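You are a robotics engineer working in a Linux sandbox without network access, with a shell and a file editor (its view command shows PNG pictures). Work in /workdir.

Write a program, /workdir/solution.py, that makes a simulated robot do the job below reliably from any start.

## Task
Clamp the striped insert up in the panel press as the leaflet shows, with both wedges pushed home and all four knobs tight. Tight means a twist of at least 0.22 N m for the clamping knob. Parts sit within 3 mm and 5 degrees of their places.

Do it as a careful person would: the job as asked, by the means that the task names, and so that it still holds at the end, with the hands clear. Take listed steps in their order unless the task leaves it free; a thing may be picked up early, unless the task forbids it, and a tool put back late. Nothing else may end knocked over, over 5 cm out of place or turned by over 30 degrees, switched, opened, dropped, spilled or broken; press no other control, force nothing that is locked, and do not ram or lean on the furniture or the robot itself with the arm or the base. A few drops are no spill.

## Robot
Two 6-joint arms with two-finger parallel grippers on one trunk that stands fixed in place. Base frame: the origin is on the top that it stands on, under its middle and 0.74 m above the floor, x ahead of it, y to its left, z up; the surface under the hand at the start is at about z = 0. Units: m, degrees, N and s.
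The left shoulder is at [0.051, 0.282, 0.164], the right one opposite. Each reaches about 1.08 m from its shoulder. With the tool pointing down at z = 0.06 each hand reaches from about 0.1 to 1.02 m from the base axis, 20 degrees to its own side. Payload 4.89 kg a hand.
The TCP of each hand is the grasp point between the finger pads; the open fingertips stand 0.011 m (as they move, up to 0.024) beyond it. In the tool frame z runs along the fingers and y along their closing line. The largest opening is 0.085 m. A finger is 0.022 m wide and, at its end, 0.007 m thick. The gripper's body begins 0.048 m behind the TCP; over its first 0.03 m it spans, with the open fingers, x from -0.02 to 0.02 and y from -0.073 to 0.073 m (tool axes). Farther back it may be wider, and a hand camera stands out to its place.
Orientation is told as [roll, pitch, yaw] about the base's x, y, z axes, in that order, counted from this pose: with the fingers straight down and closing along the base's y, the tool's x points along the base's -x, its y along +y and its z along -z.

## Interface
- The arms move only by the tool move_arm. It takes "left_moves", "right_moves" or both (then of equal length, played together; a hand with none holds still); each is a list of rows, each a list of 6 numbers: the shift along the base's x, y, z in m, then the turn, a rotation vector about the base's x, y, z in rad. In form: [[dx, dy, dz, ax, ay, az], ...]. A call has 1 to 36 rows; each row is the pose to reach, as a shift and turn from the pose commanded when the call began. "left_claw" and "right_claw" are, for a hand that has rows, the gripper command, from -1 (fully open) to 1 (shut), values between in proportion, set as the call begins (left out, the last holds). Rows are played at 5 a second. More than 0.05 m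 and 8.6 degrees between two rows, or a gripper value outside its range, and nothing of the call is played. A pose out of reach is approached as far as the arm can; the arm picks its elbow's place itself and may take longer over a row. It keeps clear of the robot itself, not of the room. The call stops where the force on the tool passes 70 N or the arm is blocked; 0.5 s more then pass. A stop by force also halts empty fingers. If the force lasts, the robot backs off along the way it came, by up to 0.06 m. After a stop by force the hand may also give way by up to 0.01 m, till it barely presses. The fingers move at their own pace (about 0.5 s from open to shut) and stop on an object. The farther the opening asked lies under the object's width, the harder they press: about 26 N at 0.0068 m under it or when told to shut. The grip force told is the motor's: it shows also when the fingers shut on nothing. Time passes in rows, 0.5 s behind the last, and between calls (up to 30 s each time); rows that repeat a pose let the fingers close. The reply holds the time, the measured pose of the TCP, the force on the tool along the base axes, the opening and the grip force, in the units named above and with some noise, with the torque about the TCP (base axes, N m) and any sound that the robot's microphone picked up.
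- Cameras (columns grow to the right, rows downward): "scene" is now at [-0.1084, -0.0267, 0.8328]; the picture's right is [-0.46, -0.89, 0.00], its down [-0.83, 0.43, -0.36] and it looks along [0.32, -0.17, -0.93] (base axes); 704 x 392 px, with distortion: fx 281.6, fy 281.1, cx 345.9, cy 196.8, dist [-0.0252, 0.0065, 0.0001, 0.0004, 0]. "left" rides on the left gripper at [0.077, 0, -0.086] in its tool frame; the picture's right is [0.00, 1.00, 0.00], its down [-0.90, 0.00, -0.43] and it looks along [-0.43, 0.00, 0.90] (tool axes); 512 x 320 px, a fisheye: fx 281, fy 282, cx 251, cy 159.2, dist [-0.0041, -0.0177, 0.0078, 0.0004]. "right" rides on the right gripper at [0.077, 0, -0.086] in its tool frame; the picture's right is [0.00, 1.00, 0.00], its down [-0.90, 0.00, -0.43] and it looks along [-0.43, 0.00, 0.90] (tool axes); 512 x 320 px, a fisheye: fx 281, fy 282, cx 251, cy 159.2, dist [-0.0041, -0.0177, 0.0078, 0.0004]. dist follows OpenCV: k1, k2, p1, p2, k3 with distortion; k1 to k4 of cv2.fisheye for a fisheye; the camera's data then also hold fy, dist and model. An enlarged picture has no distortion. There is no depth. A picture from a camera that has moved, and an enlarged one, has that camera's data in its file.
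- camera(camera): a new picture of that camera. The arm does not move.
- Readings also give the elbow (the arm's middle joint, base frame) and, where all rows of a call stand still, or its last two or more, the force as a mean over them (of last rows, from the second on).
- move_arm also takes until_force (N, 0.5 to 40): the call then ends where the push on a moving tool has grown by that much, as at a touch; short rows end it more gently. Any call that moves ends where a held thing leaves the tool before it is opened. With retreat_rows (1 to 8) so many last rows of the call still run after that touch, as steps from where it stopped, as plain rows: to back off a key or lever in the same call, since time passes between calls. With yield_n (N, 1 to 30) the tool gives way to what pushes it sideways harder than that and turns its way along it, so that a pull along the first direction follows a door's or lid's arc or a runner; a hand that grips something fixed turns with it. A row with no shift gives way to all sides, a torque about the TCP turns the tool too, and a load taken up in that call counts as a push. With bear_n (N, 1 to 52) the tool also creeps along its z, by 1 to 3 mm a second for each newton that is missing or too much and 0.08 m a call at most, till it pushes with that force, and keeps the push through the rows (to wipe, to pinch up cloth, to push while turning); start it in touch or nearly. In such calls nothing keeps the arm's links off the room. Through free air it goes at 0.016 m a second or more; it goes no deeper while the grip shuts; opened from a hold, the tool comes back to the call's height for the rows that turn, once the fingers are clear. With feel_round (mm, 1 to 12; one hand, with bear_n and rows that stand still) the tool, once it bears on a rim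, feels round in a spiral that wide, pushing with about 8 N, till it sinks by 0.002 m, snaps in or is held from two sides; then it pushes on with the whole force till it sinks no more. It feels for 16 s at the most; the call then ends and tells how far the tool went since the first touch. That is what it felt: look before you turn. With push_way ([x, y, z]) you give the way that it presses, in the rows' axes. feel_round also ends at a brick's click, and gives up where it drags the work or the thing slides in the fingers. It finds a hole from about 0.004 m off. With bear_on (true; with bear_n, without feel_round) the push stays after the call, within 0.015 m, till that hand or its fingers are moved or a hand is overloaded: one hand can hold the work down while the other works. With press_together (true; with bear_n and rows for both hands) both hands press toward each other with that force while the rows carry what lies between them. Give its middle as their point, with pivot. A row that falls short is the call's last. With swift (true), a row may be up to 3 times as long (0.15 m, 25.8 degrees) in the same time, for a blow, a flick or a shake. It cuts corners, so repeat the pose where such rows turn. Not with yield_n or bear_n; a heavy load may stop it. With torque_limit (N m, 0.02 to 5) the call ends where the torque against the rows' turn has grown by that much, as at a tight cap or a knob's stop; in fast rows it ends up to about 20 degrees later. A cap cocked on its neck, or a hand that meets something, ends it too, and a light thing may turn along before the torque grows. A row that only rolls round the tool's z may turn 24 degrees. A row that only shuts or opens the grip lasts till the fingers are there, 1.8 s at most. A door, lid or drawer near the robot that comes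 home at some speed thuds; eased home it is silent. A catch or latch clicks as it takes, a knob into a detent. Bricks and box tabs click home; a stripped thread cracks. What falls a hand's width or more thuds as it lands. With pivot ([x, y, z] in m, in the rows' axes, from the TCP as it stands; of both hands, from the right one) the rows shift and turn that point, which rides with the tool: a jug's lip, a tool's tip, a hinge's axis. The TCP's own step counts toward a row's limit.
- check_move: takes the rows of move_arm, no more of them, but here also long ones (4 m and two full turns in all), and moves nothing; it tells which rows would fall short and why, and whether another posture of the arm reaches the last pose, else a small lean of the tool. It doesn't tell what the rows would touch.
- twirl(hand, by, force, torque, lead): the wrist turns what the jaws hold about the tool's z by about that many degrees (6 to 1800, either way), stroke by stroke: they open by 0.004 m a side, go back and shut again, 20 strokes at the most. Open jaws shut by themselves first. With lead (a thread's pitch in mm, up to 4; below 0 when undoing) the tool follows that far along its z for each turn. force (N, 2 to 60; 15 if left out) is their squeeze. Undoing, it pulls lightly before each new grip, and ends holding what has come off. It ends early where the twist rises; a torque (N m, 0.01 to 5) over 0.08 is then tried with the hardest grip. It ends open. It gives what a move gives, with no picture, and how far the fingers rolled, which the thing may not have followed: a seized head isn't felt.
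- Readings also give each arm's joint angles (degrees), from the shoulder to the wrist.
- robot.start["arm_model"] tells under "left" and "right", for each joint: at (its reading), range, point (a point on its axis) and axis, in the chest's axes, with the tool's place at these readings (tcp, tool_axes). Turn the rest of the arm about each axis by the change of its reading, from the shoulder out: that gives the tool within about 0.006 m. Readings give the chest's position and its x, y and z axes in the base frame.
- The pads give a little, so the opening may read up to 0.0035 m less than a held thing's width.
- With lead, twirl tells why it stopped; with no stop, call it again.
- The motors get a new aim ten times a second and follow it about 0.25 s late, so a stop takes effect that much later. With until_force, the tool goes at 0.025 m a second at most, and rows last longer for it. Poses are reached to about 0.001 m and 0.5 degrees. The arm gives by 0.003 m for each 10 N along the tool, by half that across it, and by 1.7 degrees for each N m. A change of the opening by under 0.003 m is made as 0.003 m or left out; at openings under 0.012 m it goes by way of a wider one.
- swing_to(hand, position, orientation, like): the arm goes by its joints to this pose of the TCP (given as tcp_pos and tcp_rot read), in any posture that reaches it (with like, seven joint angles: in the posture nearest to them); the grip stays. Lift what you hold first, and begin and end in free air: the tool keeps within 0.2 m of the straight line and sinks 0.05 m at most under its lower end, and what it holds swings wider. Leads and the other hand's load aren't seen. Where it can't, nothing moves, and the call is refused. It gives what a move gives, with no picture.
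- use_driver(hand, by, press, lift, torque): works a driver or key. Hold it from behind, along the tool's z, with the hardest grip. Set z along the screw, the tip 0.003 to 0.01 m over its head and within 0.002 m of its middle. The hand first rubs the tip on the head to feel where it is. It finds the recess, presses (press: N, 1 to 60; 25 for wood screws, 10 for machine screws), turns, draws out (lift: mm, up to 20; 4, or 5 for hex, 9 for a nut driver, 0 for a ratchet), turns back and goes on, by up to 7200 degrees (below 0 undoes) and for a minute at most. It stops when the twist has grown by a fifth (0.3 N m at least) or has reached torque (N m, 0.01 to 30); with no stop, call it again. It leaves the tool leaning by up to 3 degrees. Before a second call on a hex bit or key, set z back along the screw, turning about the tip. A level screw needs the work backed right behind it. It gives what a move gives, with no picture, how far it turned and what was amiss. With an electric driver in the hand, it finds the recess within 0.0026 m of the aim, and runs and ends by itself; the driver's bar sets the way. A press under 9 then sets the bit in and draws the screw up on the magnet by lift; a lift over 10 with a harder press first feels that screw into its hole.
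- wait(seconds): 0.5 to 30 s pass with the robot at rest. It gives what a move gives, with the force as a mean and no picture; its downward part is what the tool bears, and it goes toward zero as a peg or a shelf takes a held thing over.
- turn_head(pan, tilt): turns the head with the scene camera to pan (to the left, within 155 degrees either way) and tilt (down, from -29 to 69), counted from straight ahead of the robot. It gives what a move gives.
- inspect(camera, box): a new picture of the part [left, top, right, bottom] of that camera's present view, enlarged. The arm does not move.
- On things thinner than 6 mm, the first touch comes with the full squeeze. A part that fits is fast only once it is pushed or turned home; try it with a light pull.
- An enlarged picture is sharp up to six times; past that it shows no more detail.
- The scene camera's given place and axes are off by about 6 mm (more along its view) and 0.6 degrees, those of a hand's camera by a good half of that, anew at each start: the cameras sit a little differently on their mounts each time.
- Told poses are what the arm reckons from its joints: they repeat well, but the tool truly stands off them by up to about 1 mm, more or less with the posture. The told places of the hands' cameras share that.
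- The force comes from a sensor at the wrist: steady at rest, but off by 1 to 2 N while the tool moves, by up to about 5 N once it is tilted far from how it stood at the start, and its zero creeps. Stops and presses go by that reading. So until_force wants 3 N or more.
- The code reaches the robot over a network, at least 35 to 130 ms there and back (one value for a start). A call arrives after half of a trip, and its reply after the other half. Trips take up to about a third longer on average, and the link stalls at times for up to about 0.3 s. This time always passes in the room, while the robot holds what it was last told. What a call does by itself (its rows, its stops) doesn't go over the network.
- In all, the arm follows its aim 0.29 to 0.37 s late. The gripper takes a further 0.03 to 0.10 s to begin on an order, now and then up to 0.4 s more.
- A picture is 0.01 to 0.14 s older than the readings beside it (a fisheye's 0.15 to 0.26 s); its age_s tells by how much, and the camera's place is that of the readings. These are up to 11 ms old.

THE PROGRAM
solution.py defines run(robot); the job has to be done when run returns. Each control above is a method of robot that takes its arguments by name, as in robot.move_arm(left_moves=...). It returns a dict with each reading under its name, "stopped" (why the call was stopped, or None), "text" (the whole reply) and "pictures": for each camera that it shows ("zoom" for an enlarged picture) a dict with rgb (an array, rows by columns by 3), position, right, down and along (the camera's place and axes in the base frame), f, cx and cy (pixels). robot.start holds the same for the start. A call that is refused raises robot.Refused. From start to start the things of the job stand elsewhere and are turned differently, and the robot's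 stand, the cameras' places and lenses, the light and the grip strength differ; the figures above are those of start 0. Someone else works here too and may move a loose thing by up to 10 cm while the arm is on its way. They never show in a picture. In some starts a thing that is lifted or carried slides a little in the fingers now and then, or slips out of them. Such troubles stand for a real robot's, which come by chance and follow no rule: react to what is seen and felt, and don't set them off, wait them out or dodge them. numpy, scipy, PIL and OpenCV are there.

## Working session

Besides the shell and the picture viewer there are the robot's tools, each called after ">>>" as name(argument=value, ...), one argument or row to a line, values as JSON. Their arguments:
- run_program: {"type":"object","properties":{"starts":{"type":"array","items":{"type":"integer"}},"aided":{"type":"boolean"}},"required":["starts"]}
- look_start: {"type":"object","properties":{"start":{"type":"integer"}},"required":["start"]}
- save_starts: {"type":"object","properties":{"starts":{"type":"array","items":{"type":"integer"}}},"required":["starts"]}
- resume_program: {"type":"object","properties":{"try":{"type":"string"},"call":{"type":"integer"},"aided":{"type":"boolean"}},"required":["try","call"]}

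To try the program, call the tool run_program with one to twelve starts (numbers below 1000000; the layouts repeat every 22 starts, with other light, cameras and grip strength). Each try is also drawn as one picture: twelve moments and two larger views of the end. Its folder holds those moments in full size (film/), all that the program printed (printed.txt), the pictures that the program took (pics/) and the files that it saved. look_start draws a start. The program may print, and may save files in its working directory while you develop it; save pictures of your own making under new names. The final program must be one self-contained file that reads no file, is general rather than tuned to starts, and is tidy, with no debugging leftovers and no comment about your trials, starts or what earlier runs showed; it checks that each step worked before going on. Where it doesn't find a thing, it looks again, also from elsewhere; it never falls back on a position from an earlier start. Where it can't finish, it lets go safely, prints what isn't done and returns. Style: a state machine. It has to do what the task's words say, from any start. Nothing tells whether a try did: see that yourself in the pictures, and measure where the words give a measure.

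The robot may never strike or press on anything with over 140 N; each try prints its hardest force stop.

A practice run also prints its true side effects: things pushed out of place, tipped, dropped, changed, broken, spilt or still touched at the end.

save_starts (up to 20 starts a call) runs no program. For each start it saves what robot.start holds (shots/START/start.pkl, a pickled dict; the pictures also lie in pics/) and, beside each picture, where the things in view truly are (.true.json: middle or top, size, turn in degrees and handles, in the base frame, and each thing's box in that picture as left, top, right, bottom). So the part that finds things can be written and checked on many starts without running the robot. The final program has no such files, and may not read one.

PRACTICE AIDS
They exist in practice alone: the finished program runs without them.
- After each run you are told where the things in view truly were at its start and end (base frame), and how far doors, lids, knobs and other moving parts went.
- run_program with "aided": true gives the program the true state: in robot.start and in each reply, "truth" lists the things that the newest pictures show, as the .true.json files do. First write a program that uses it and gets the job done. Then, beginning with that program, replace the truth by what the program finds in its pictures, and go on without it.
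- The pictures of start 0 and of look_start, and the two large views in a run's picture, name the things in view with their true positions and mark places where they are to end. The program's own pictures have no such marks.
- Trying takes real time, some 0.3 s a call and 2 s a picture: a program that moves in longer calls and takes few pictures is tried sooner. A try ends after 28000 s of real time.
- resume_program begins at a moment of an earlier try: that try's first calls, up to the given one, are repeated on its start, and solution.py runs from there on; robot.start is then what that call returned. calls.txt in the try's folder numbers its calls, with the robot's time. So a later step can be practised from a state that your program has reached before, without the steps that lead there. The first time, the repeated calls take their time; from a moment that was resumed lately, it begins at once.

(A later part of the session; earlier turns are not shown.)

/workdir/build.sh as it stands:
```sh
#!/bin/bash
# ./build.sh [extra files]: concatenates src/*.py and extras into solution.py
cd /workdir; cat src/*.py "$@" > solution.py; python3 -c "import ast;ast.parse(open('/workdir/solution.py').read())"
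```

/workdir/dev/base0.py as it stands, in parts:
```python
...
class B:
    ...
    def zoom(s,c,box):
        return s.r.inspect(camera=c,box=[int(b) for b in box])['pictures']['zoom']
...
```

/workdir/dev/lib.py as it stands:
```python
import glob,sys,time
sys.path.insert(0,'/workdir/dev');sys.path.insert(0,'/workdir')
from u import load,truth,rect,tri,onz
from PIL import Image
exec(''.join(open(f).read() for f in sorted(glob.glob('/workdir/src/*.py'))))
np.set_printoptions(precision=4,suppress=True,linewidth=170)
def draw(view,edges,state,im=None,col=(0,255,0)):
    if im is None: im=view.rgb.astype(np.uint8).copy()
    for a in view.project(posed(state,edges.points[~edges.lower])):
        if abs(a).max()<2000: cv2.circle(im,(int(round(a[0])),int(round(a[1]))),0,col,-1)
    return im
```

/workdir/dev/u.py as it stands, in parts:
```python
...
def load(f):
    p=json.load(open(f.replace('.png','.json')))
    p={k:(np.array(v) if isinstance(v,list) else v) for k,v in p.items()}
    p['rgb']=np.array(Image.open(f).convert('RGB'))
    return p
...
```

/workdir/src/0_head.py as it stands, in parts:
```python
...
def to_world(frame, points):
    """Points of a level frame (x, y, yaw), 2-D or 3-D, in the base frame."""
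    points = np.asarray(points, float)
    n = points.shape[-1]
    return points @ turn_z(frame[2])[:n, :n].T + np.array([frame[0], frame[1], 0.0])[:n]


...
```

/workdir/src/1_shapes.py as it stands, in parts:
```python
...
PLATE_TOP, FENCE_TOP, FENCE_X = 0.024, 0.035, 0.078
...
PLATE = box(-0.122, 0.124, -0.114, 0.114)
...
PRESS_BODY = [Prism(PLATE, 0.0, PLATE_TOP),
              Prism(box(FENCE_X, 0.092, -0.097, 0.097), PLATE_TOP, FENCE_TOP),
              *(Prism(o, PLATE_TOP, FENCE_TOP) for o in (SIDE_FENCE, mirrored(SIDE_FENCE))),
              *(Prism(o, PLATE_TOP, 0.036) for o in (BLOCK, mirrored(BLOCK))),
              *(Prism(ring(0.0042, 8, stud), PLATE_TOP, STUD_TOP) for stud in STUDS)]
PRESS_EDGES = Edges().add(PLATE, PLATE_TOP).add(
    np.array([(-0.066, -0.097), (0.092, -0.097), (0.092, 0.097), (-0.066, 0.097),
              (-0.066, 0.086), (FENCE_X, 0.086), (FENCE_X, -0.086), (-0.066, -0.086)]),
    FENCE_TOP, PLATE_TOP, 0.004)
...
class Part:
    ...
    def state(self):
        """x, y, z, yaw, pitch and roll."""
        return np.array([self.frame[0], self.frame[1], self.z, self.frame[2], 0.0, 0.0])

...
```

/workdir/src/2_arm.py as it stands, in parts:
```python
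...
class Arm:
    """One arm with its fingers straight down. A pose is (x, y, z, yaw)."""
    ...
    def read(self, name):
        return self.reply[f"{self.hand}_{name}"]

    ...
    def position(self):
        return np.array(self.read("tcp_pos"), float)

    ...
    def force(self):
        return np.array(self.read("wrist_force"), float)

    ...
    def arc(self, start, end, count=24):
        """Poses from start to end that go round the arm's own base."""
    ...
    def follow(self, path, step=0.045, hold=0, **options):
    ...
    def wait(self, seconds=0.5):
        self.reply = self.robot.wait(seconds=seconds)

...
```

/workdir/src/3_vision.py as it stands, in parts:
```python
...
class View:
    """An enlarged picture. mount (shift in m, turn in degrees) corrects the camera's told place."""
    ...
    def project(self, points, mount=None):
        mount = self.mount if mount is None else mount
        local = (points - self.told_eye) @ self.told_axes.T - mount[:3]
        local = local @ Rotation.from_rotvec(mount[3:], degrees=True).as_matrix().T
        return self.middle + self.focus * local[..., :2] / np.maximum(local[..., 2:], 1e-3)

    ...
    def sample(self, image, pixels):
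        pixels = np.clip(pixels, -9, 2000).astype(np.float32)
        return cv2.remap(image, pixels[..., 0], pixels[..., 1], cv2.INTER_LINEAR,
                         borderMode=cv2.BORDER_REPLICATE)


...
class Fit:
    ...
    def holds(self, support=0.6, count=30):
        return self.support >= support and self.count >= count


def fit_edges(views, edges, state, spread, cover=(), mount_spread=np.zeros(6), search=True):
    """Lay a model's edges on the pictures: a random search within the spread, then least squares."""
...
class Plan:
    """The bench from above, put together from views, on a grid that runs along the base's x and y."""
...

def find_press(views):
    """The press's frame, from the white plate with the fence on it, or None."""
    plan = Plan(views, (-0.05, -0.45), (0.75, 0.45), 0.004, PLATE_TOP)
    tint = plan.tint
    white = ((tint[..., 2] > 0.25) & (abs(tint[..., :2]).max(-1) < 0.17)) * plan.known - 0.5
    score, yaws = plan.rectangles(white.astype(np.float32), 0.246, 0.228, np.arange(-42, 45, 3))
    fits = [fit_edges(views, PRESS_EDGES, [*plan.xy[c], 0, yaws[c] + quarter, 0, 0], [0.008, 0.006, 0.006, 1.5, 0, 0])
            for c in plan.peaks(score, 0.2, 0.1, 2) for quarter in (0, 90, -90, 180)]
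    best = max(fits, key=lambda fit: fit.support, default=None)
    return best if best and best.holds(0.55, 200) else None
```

```bash
cd /workdir; cat > /tmp/t.py <<'E'
import sys; sys.path.insert(0,'/workdir/dev')
from lib import *
d=sorted(glob.glob('runs/*'))[-1];o=[]
for i,f in enumerate(sorted(glob.glob(d+'/pics/*zoom.png'))):
    v=View(load(f));res=.0002 if i<4 else .0005;z0=.6 if i<4 else .58
    ys,zs=np.meshgrid(np.arange(360)*-res+(.062 if i<4 else .11),np.arange(400)*-res+z0-.035+400*res)
    im=v.sample(v.rgb,v.project(to_world((.3,-.15,-20),np.stack([ys*0-(.011 if i<4 else .02),ys if i<4 else -ys+.02*0,zs],-1)) if i<4 else to_world((.3,-.15,-20),np.stack([ys*0-.015,ys-.12,zs],-1))));im=(255*(im/255)**.6).astype(np.uint8)
    for k in range(-10,30):
        c=(255,0,0) if k==0 else (0,200,0)
        y=int(round((zs[0,0]-z0-k*.01)/res));x=int(round((ys[0,0]-k*.01)/res))
        if 0<=y<400: im[y,::4]=c
        if 0<=x<360: im[::4,x]=c
    o.append(im)
Image.fromarray(np.hstack(o)).save('/tmp/a.png')
E
python3 /tmp/t.py
```

```text
(no output)
```

View /tmp/a.png

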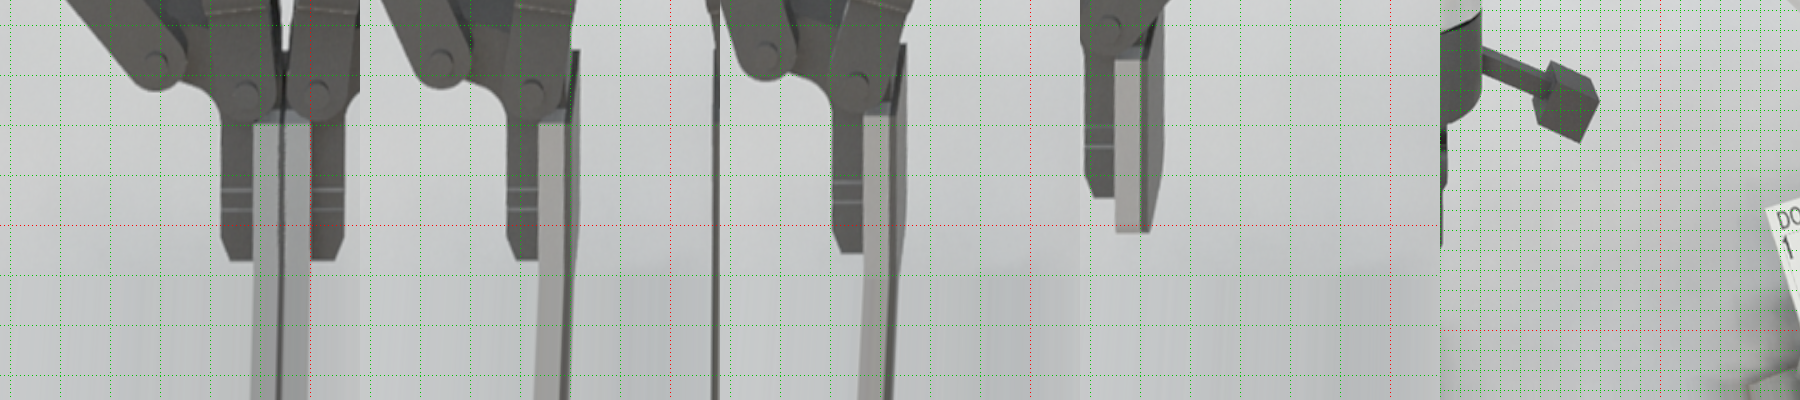

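```bash
cd /workdir; python3 - <<'E'
s=open('src/3_vision.py').read()
i=s.index('def find_press(views)')
s=s[:i]+'''def find_press(views):
    """The fit of the press, found as a white plate with the fence and the blocks on it, or None."""
    plan = Plan(views, (-0.05, -0.45), (0.75, 0.45), 0.003, FENCE_TOP - 0.005)
    tint = plan.tint
    white = (((tint[..., 2] > 0.25) & (abs(tint[..., :2]).max(-1) < 0.17)) * plan.known).astype(np.float32)
    best = (-np.inf, None)
    for yaw in range(-180, 180, 3):
        pattern = np.zeros((121, 121), np.float32)
        layers = [(PLATE * 1.15, -1.0), (PLATE, 1.0), *((prism.outline, -3.0) for prism in PRESS_BODY[1:6])]
        for outline, value in layers:
            corners = to_world((0, 0, yaw), outline)[:, ::-1] / plan.cell + 60
            cv2.fillPoly(pattern, [np.rint(corners * 16).astype(np.int32)], value, shift=4)
        pattern[pattern != 0] -= pattern[pattern != 0].mean()
        score = cv2.filter2D(white, -1, pattern / np.linalg.norm(pattern))
        cell = np.unravel_index(score.argmax(), score.shape)
        if score[cell] > best[0]:
            best = (score[cell], [*plan.xy[cell], 0, yaw, 0, 0])
    fit = fit_edges(views, PRESS_EDGES, best[1], [0.004, 0.004, 0.007, 1.5, 0, 0])
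    return fit if fit.holds(0.55, 200) else None


'''
open('src/3_vision.py','w').write(s)
E
cat > /tmp/t.py <<'E'
import sys; sys.path.insert(0,'/workdir/dev')
from lib import *
for d in sorted(glob.glob('runs/00[56]_start*')):
    V=[View(load(f)) for f in sorted(glob.glob(d+'/pics/*zoom.png'))[:4]];t=time.time()
    f=find_press(V);print(d[5:],f and (f.state[:4],round(f.support,2)),round(time.time()-t,1))
    if '005' in d:
        for h in (0,1):
            V=[View(load(f)) for f in sorted(glob.glob(d+'/pics/*zoom.png'))[4+5*h:9+5*h]]
            g=fit_edges(V[:1],PRESS_EDGES,f.state*[1,1,0,1,0,0],[.012,.012,.004,1,0,0])
            g=fit_edges(V,PRESS_EDGES,g.state*[1,1,0,1,0,0],[.003,.003,0,.7,0,0],mount_spread=[.003]*3+[.4]*3)
            print('   ',g.state[:4],g.mount,round(g.support,2))
E
python3 /tmp/t.py
cat > dev/exp3.py <<'E'
def run(robot):
    a=Arm(robot,'right')
    a.follow([[*a.aim[:2],.38,0]]); a.follow(a.arc(a.aim,[.3,-.15,.2,90]),opening=0)
    a.follow([[.155,-.07,.11,90]])
    o=[]
    for depth in (2,4,6,8,10,13,17,22):
        z=PLATE_TOP-depth/1000+.0243
        a.follow([[.160,-.07,z+.01,90]]);a.follow([[.160,-.07,z,90]])
        a.follow([[.185,-.07,z,90]],step=.001,until_force=4); p=a.position;f=a.force
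        a.wait(); o.append(f"d{(PLATE_TOP+.0243-p[2])*1000:.1f} x{p[0]*1000:.1f} F{f[0]:.0f} | {a.position[0]*1000:.1f} F{a.force[0]:.0f}")
    print('\n'.join(o)); print(a.reply['text'][:200])
E
./build.sh dev/exp3.py
```

```text
005_start0 (array([ 0.3057, -0.074 ,  0.012 ,  0.3908]), 0.94) 0.5
    [ 0.3032 -0.0715  0.     -0.3673] [ 0.0018 -0.0023 -0.0013  0.1757 -0.0659 -0.3545] 0.92
    [ 0.304  -0.0699  0.      0.0053] [-0.0019  0.     -0.001   0.2036 -0.0453 -0.3609] 0.92
005_start7 (array([ 0.3131, -0.113 , -0.0177, -0.1932]), 0.95) 0.5
    [ 0.3031 -0.1203  0.      0.0082] [ 0.0007  0.0047 -0.0028  0.3259 -0.1869 -0.1409] 0.9
    [ 0.3042 -0.12    0.      0.5828] [-0.0005  0.0023 -0.0013  0.4078 -0.3497  0.4676] 0.91
006_start11 (array([ 0.3001, -0.1132,  0.0092,  0.096 ]), 0.99) 0.5
006_start16 (array([ 0.2594, -0.0721,  0.0023, -0.0826]), 0.96) 0.5
006_start17 (array([ 0.3053, -0.1259,  0.0101, -0.1729]), 0.99) 0.5
006_start2 (array([ 0.3092, -0.1279,  0.0064, -0.0571]), 0.96) 0.5
006_start4 (array([ 0.206 , -0.0669, -0.0004,  0.2512]), 0.85) 0.5
006_start6 (array([ 0.2975, -0.1108, -0.0029,  0.4944]), 0.95) 0.5
006_start8 (array([ 0.2961, -0.077 ,  0.0065, -0.1688]), 0.94) 0.5
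006_start9 (array([ 0.2967, -0.1103,  0.0034,  0.506 ]), 0.97) 0.5
```

>>> run_program(
  starts=[0],
)

```text
start 0: the program ran to its end; ended at 58 s after 35 calls; force stops 0; side effects: none; picture: runs/009_start0/film.png
truly, at the start (base frame, m): maple stave middle [0.202, -0.32, 0.007], turned 131.0 degrees; walnut strip middle [0.189, -0.193, 0.007], turned 175.0 degrees; padauk stave middle [0.317, -0.277, 0.007], turned -87.0 degrees; walnut strip middle [0.419, -0.334, 0.007], turned -99.0 degrees; maple stave middle [0.463, -0.103, 0.007], turned -87.0 degrees; pressure bar middle [0.511, -0.419, 0.006], turned 119.0 degrees; wedge middle [0.592, 0.216, 0.006], turned -72.0 degrees; caul middle [0.293, 0.101, 0.01], turned -92.0 degrees; wedge middle [0.473, 0.252, 0.006], turned -91.0 degrees; caul middle [0.333, 0.156, 0.01], turned -85.0 degrees; thick washer middle [0.21, 0.208, 0.013], turned -90.0 degrees; thick washer middle [0.259, 0.21, 0.013], turned -87.0 degrees; thick washer middle [0.33, 0.208, 0.013], turned -90.0 degrees; thick washer middle [0.373, 0.209, 0.013], turned -94.0 degrees; clamping knob middle [0.291, 0.299, 0.012], turned -126.0 degrees; clamping knob middle [0.071, 0.141, 0.012], turned 101.0 degrees
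truly, at the end (base frame, m): maple stave middle [0.202, -0.32, 0.007], turned 131.0 degrees; walnut strip middle [0.189, -0.193, 0.007], turned 175.0 degrees; padauk stave middle [0.317, -0.277, 0.007], turned -87.0 degrees; walnut strip middle [0.419, -0.334, 0.007], turned -99.0 degrees; maple stave middle [0.463, -0.103, 0.007], turned -87.0 degrees; pressure bar middle [0.511, -0.419, 0.006], turned 119.0 degrees; wedge middle [0.592, 0.216, 0.006], turned -72.0 degrees; caul middle [0.293, 0.101, 0.01], turned -92.0 degrees; wedge middle [0.473, 0.252, 0.006], turned -91.0 degrees; caul middle [0.333, 0.156, 0.01], turned -85.0 degrees; thick washer middle [0.21, 0.208, 0.013], turned -90.0 degrees; thick washer middle [0.259, 0.21, 0.013], turned -87.0 degrees; thick washer middle [0.33, 0.208, 0.013], turned -90.0 degrees; thick washer middle [0.373, 0.209, 0.013], turned -94.0 degrees; clamping knob middle [0.291, 0.299, 0.012], turned -126.0 degrees; clamping knob middle [0.071, 0.141, 0.012], turned 101.0 degrees
d2.3 x176.6 F-1 | 176.5 F-1
d3.6 x176.0 F-1 | 176.0 F-1
d6.1 x175.9 F-1 | 175.9 F-1
d8.5 x170.7 F-1 | 170.7 F-1
d9.6 x170.4 F-1 | 170.4 F-1
d13.1 x169.6 F-1 | 169.6 F-1
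d16.9 x169.6 F-1 | 169.6 F-1
d22.2 x169.6 F-1 | 169.6 F-1
t: 57.7
left_tcp_pos: [0.4989, 0.2553, 0.2951]
left_tcp_rot: [-0.1, -0.2, -0.1]
left_wrist_force: [-0.1, -0.1, 0.1]
left_mean force: [-0.12, -0.04, 0.01]
left_wrist_torque: [0.01, -0.01, 0.0]
left_wid
```

```bash
cd /workdir && ls -la . src dev runs && cat build.sh && cat src/0_head.py src/1_shapes.py src/2_arm.py
```

```text
.:
total 76
drwxr-xr-x  8 agent agent  4096 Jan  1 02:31 .
drwxr-xr-x 22 root  root   4096 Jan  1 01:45 ..
-rwxr-xr-x  1 agent agent   207 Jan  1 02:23 build.sh
drwxr-xr-x  2 agent agent  4096 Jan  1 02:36 dev
-rw-r--r--  1 agent agent   536 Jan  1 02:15 mont.py
drwxr-xr-x  2 agent agent  4096 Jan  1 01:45 pics
drwxr-xr-x 18 agent agent  4096 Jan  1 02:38 runs
drwxr-xr-x 22 agent agent  4096 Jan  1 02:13 shots
-rw-r--r--  1 agent agent 30393 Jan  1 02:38 solution.py
drwxr-xr-x  2 agent agent  4096 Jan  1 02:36 src
drwxr-xr-x  3 agent agent  4096 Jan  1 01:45 start0

dev:
total 48
drwxr-xr-x 2 agent agent 4096 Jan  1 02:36 .
drwxr-xr-x 8 agent agent 4096 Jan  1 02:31 ..
-rw-r--r-- 1 agent agent 2007 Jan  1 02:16 base0.py
-rw-r--r-- 1 agent agent 1916 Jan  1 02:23 exp1.py
-rw-r--r-- 1 agent agent 1266 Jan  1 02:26 exp2.py
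-rw-r--r-- 1 agent agent  596 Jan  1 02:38 exp3.py
-rw-r--r-- 1 agent agent  561 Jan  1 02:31 lib.py
-rw-r--r-- 1 agent agent 4380 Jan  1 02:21 meas.py
-rw-r--r-- 1 agent agent 3649 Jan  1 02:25 meas2.py
-rw-r--r-- 1 agent agent  923 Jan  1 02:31 t_survey.py
-rw-r--r-- 1 agent agent 1269 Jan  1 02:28 u.py

runs:
total 72
drwxr-xr-x 18 agent agent 4096 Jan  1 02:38 .
drwxr-xr-x  8 agent agent 4096 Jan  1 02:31 ..
drwxr-xr-x  4 agent agent 4096 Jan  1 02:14 002_start4
drwxr-xr-x  4 agent agent 4096 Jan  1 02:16 003_start4
drwxr-xr-x  4 agent agent 4096 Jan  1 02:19 004_start4
drwxr-xr-x  4 agent agent 4096 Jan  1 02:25 005_start0
drwxr-xr-x  4 agent agent 4096 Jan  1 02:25 005_start7
drwxr-xr-x  4 agent agent 4096 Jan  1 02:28 006_start11
drwxr-xr-x  4 agent agent 4096 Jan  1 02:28 006_start16
drwxr-xr-x  4 agent agent 4096 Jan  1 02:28 006_start17
drwxr-xr-x  4 agent agent 4096 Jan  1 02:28 006_start2
drwxr-xr-x  4 agent agent 4096 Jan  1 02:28 006_start4
drwxr-xr-x  4 agent agent 4096 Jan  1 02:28 006_start6
drwxr-xr-x  4 agent agent 4096 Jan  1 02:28 006_start8
drwxr-xr-x  4 agent agent 4096 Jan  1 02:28 006_start9
drwxr-xr-x  4 agent agent 4096 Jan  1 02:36 007_start1
drwxr-xr-x  4 agent agent 4096 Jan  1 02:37 008_start1
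drwxr-xr-x  4 agent agent 4096 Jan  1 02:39 009_start0

src:
total 48
drwxr-xr-x 2 agent agent  4096 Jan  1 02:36 .
drwxr-xr-x 8 agent agent  4096 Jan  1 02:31 ..
-rw-r--r-- 1 agent agent  1005 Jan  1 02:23 0_head.py
-rw-r--r-- 1 agent agent  6691 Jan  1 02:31 1_shapes.py
-rw-r--r-- 1 agent agent  5375 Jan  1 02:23 2_arm.py
-rw-r--r-- 1 agent agent 16726 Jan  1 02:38 3_vision.py
#!/bin/bash
# ./build.sh [extra files]: concatenates src/*.py and extras into solution.py
cd /workdir; cat src/*.py "$@" > solution.py; python3 -c "import ast;ast.parse(open('/workdir/solution.py').read())"
"""Load the panel press as its leaflet shows and clamp it up."""
import math
from dataclasses import dataclass, field

import cv2
import numpy as np
from scipy import ndimage
from scipy.spatial.transform import Rotation

HANDS = ("left", "right")


class Trouble(Exception):
    """A step did not go as it should."""


def wrap(angle, period=360.0):
    return (angle + period / 2) % period - period / 2


def turn_z(yaw):
    c, s = math.cos(math.radians(yaw)), math.sin(math.radians(yaw))
    return np.array([[c, -s, 0.0], [s, c, 0.0], [0.0, 0.0, 1.0]])


def to_world(frame, points):
    """Points of a level frame (x, y, yaw), 2-D or 3-D, in the base frame."""
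    points = np.asarray(points, float)
    n = points.shape[-1]
    return points @ turn_z(frame[2])[:n, :n].T + np.array([frame[0], frame[1], 0.0])[:n]


def to_local(frame, points):
    points = np.asarray(points, float)
    n = points.shape[-1]
    return (points - np.array([frame[0], frame[1], 0.0])[:n]) @ turn_z(frame[2])[:n, :n]


# ---------------------------------------------------------------- shapes

def box(x0, x1, y0, y1):
    return np.array([(x0, y0), (x1, y0), (x1, y1), (x0, y1)], float)


def ring(radius, count, centre=(0.0, 0.0)):
    angles = np.arange(count) * 2 * np.pi / count
    return np.column_stack([np.cos(angles), np.sin(angles)]) * np.reshape(radius, (-1, 1)) + centre


def mirrored(outline):
    return (outline * [1, -1])[::-1]


def along_outline(outline, spacing):
    """Points on a counter-clockwise outline, and the outward normal at each."""
    points, normals = [], []
    for a, b in zip(outline, np.roll(outline, -1, axis=0)):
        length = np.linalg.norm(b - a)
        count = max(1, round(length / spacing))
        points.append(a + np.outer((np.arange(count) + 0.5) / count, b - a))
        normals.append(np.tile([(b - a)[1] / length, (a - b)[0] / length], (count, 1)))
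    return np.vstack(points), np.vstack(normals)


@dataclass
class Prism:
    """An upright convex body."""
    outline: np.ndarray
    foot: float
    top: float

    def placed(self, frame, lift=0.0):
        return Prism(to_world(frame, self.outline), self.foot + lift, self.top + lift)

    def hides(self, eye, points, margin=0.001):
        """Which of the points it covers, seen from the eye."""
        edges = np.roll(self.outline, -1, axis=0) - self.outline
        normals = np.column_stack([edges[:, 1], -edges[:, 0], 0 * edges[:, 0]])
        normals /= np.linalg.norm(normals, axis=1)[:, None]
        offsets = np.r_[(normals[:, :2] * self.outline).sum(1), self.top, -self.foot] + margin
        normals = np.vstack([normals, [0, 0, 1], [0, 0, -1]])
        rate = (points - eye) @ normals.T
        rate[abs(rate) < 1e-9] = 1e-9
        share = (offsets - normals @ eye) / rate
        enter = np.where(rate < 0, share, 0).max(1)
        return enter < np.minimum(np.where(rate > 0, share, 1).min(1), 1)

    def rim(self, spacing=0.002):
        points = np.vstack([along_outline(self.outline, spacing)[0], self.outline])
        return np.column_stack([points, np.full(len(points), self.top)])


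class Edges:
    """Points on the edges of a model. Lower edges show only where their side faces the eye."""

    def __init__(self):
        self.points, self.normals = np.zeros((0, 3)), np.zeros((0, 3))
        self.lower = np.zeros(0, bool)

    def add(self, outline, top, foot=None, spacing=0.005):
        points, normals = along_outline(outline, spacing)
        for z, lower in ((top, False), (foot, True)):
            if z is not None:
                self.points = np.vstack([self.points, np.insert(points, 2, z, axis=1)])
                self.normals = np.vstack([self.normals, np.insert(normals, 2, 0.0, axis=1)])
                self.lower = np.r_[self.lower, np.full(len(points), lower)]
        return self


@dataclass(eq=False)
class Kind:
    """A kind of part. Its frame lies in the middle of its underside, x along its length."""
    name: str
    count: int
    outline: np.ndarray
    height: float
    tint: tuple = None
    period: float = 180.0
    edges: Edges = field(default_factory=Edges)

    @property
    def length(self):
        return float(np.ptp(self.outline[:, 0]))

    @property
    def width(self):
        return float(np.ptp(self.outline[:, 1]))


def wooden(name, count, outline, height, tint, period=180.0):
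    """tint: log ratios of red to green, green to blue and green to the bench's green."""
    spacing = 0.002 if period == 360 else 0.003
    return Kind(name, count, outline, height, tint, period, Edges().add(outline, height, 0.0, spacing))


MAPLE = wooden("maple stave", 2, box(-0.085, 0.085, -0.017, 0.017), 0.014, (0.10, 0.22, 0.62))
PADAUK = wooden("padauk stave", 1, box(-0.085, 0.085, -0.017, 0.017), 0.014, (0.72, 0.21, -0.40))
WALNUT = wooden("walnut strip", 2, box(-0.085, 0.085, -0.007, 0.007), 0.014, (0.26, 0.19, -0.38))
BAR = wooden("pressure bar", 1, box(-0.085, 0.085, -0.010, 0.010), 0.012, (-0.48, -0.35, 0.02))
CAUL = wooden("caul", 2, box(-0.119, 0.119, -0.012, 0.012), 0.020, (0.24, 0.47, 0.53))
WEDGE = wooden("wedge", 2, np.array([(-0.035, -0.005), (0.035, -0.01), (0.035, 0.01), (-0.035, 0.005)]),
               0.012, (0.27, 0.49, 0.45), period=360.0)
WASHER = Kind("washer", 4, ring(0.012, 40), 0.003, period=1.0)
KNOB = Kind("knob", 4, ring(0.018, 6), 0.024, period=60.0)
KINDS = (MAPLE, PADAUK, WALNUT, BAR, CAUL, WEDGE, WASHER, KNOB)

STUD_X, STUD_Y, STUD_TOP = 0.104, 0.060, 0.0685
PLATE_TOP, FENCE_TOP, FENCE_X = 0.024, 0.035, 0.078
RAIL_TOP = 0.011
STAR = ring(0.0165 + 0.0015 * np.cos(np.arange(48) * np.pi / 4), 48)

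for _x in (-STUD_X, STUD_X):
    CAUL.edges.add(ring(0.005, 16, (_x, 0.0)), CAUL.height)
WASHER.edges.add(WASHER.outline, WASHER.height).add(ring(0.00425, 24), WASHER.height)
KNOB.edges.add(STAR, KNOB.height).add(ring(0.005, 48), KNOB.height)

# The press. Its frame lies on the bench amid the four studs, x towards the back fence.
PLATE = box(-0.122, 0.124, -0.114, 0.114)
SIDE_FENCE = box(-0.066, 0.092, 0.086, 0.097)
BLOCK = np.array([(-0.118, 0.041), (-0.0837, 0.041), (-0.091, 0.092), (-0.118, 0.092)])
STUDS = [(x, y) for x in (STUD_X, -STUD_X) for y in (STUD_Y, -STUD_Y)]
PRESS_BODY = [Prism(PLATE, 0.0, PLATE_TOP),
              Prism(box(FENCE_X, 0.092, -0.097, 0.097), PLATE_TOP, FENCE_TOP),
              *(Prism(o, PLATE_TOP, FENCE_TOP) for o in (SIDE_FENCE, mirrored(SIDE_FENCE))),
              *(Prism(o, PLATE_TOP, 0.036) for o in (BLOCK, mirrored(BLOCK))),
              *(Prism(ring(0.0042, 8, stud), PLATE_TOP, STUD_TOP) for stud in STUDS)]
PRESS_EDGES = Edges().add(PLATE, PLATE_TOP).add(
    np.array([(-0.066, -0.097), (0.092, -0.097), (0.092, 0.097), (-0.066, 0.097),
              (-0.066, 0.086), (FENCE_X, 0.086), (FENCE_X, -0.086), (-0.066, -0.086)]),
    FENCE_TOP, PLATE_TOP, 0.004)
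for _outline in (BLOCK, mirrored(BLOCK)):
    PRESS_EDGES.add(_outline, 0.036, PLATE_TOP, 0.003)
for _stud in STUDS:
    PRESS_EDGES.add(ring(0.0031, 12, _stud), STUD_TOP)


@dataclass(eq=False)
class Part:
    """A part, with the level frame (x, y, yaw) and the height of its underside."""
    kind: Kind
    frame: np.ndarray
    z: float = 0.0
    score: float = 0.0

    @property
    def body(self):
        outline = ring(self.kind.length / 2, 12) if self.kind.tint is None else self.kind.outline
        return Prism(outline, 0.0, self.kind.height).placed(self.frame, self.z)

    @property
    def state(self):
        """x, y, z, yaw, pitch and roll."""
        return np.array([self.frame[0], self.frame[1], self.z, self.frame[2], 0.0, 0.0])

    def distance(self, point):
        return float(np.hypot(self.frame[0] - point[0], self.frame[1] - point[1]))


# ---------------------------------------------------------------- the arms

TOOL_DOWN = np.diag([-1.0, 1.0, -1.0])
FULL_OPENING = 0.085
ROLL_LIMIT = 168.0
WRIST_OFFSET = 0.134


def tip_length(opening):
    """How far the fingertips stand beyond the TCP at this opening."""
    return math.sqrt(0.0575 ** 2 - (opening / 2 - 0.0057) ** 2) - 0.033


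class Arm:
    """One arm with its fingers straight down. A pose is (x, y, z, yaw)."""

    def __init__(self, robot, hand):
        self.robot, self.hand = robot, hand
        self.side = 1.0 if hand == "left" else -1.0
        start = robot.start
        self.base = (np.array(start["chest position"])
                     + np.array(start["arm_model"][hand]["point"][0]))[:2]
        self.reply = start
        self.parked = False
        self.resync()

    def read(self, name):
        return self.reply[f"{self.hand}_{name}"]

    @property
    def position(self):
        return np.array(self.read("tcp_pos"), float)

    @property
    def axes(self):
        return Rotation.from_euler("xyz", self.read("tcp_rot"), degrees=True).as_matrix() @ TOOL_DOWN

    @property
    def pose(self):
        return self.unwound([*self.position, self.read("tcp_rot")[2]])

    @property
    def width(self):
        return self.read("width")

    @property
    def force(self):
        return np.array(self.read("wrist_force"), float)

    def resync(self):
        """Take the measured pose for the commanded one."""
        self.aim = self.pose
        self.aim_tilt = np.radians(self.read("tcp_rot")[:2])

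    def heading(self, point):
        """The way the arm faces, and how far it stretches, with the TCP over this point."""
        dx, dy = point[0] - self.base[0], point[1] - self.base[1]
        reach = math.sqrt(max(dx * dx + dy * dy - WRIST_OFFSET ** 2, 1e-6))
        angle = math.degrees(math.atan2(dy, dx) + self.side * math.atan2(WRIST_OFFSET, reach))
        return wrap(angle), reach

    def point_at(self, heading, reach):
        return to_world((*self.base, heading), [reach, -self.side * WRIST_OFFSET])

    def unwound(self, pose):
        """The same pose with the yaw that the wrist can come to without passing its stop."""
        heading = self.heading(pose)[0]
        return np.array([pose[0], pose[1], pose[2], heading + wrap(pose[3] - heading)])

    def roll(self, pose):
        return wrap(pose[3] - self.heading(pose)[0])

    def arc(self, start, end, count=24):
        """Poses from start to end that go round the arm's own base."""
        a, b = (np.array([*self.heading(p), p[2], self.roll(p)]) for p in (start, end))
        path = []
        for share in np.arange(1, count + 1) / count:
            heading, reach, z, roll = a + share * (b - a)
            path.append(np.array([*self.point_at(heading, reach), z, heading + roll]))
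        return path

    def rows(self, path):
        rows = []
        for pose in path:
            turn = np.array([0.0, 0.0, math.radians(pose[3] - self.aim[3])])
            if abs(turn[2]) < 3.0:
                level = Rotation.from_rotvec([-self.aim_tilt[0], -self.aim_tilt[1], 0.0])
                turn = (Rotation.from_rotvec(turn) * level).as_rotvec()
            rows.append([float(v) for v in (*(np.asarray(pose[:3]) - self.aim[:3]), *turn)])
        return rows

    def spaced(self, path, step):
        """The path in even rows, none longer than step."""
        path = np.array([self.aim, *path], float)
        moves = np.diff(path, axis=0)
        cost = np.maximum(np.linalg.norm(moves[:, :3], axis=1) / step, abs(moves[:, 3]) / 7.8)
        along = np.r_[0.0, np.cumsum(cost + 1e-9)]
        marks = np.linspace(0, along[-1], max(1, math.ceil(along[-1] - 1e-6)) + 1)[1:]
        return list(np.column_stack([np.interp(marks, along, column) for column in path.T]))

    def shortfall(self, path):
        """Why the arm could not follow this path, or None."""
        reply = self.robot.check_move(**{f"{self.hand}_moves": self.rows(path)})
        return reply.get(f"{self.hand} hand would fall short")

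    def send(self, path, opening=None, **options):
        """One call of move_arm. True if it ran to its end."""
        if opening is not None:
            options[f"{self.hand}_claw"] = float(np.clip(1 - 2 * opening / FULL_OPENING, -1, 1))
        self.reply = self.robot.move_arm(**{f"{self.hand}_moves": self.rows(path)}, **options)
        self.aim, self.aim_tilt = np.array(path[-1], float), np.zeros(2)
        done = not self.reply["stopped"] and np.linalg.norm(self.position - self.aim[:3]) < 0.004
        if not done:
            self.resync()
        return done

    def follow(self, path, step=0.045, hold=0, **options):
        path = self.spaced(path, step)
        path += [path[-1]] * hold
        while path:
            count = 1
            while count < min(36, len(path)) and abs(path[count][3] - self.aim[3]) < 165:
                count += 1
            if not self.send(path[:count], **options):
                return False
            path = path[count:]
        return True

    def line(self, pose, **options):
        return self.follow([self.unwound(pose)], **options)

    def wait(self, seconds=0.5):
        self.reply = self.robot.wait(seconds=seconds)

    def park_pose(self):
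        heading = self.side * 160.0
        return np.array([*self.point_at(heading, 0.45), 0.38, heading])
```

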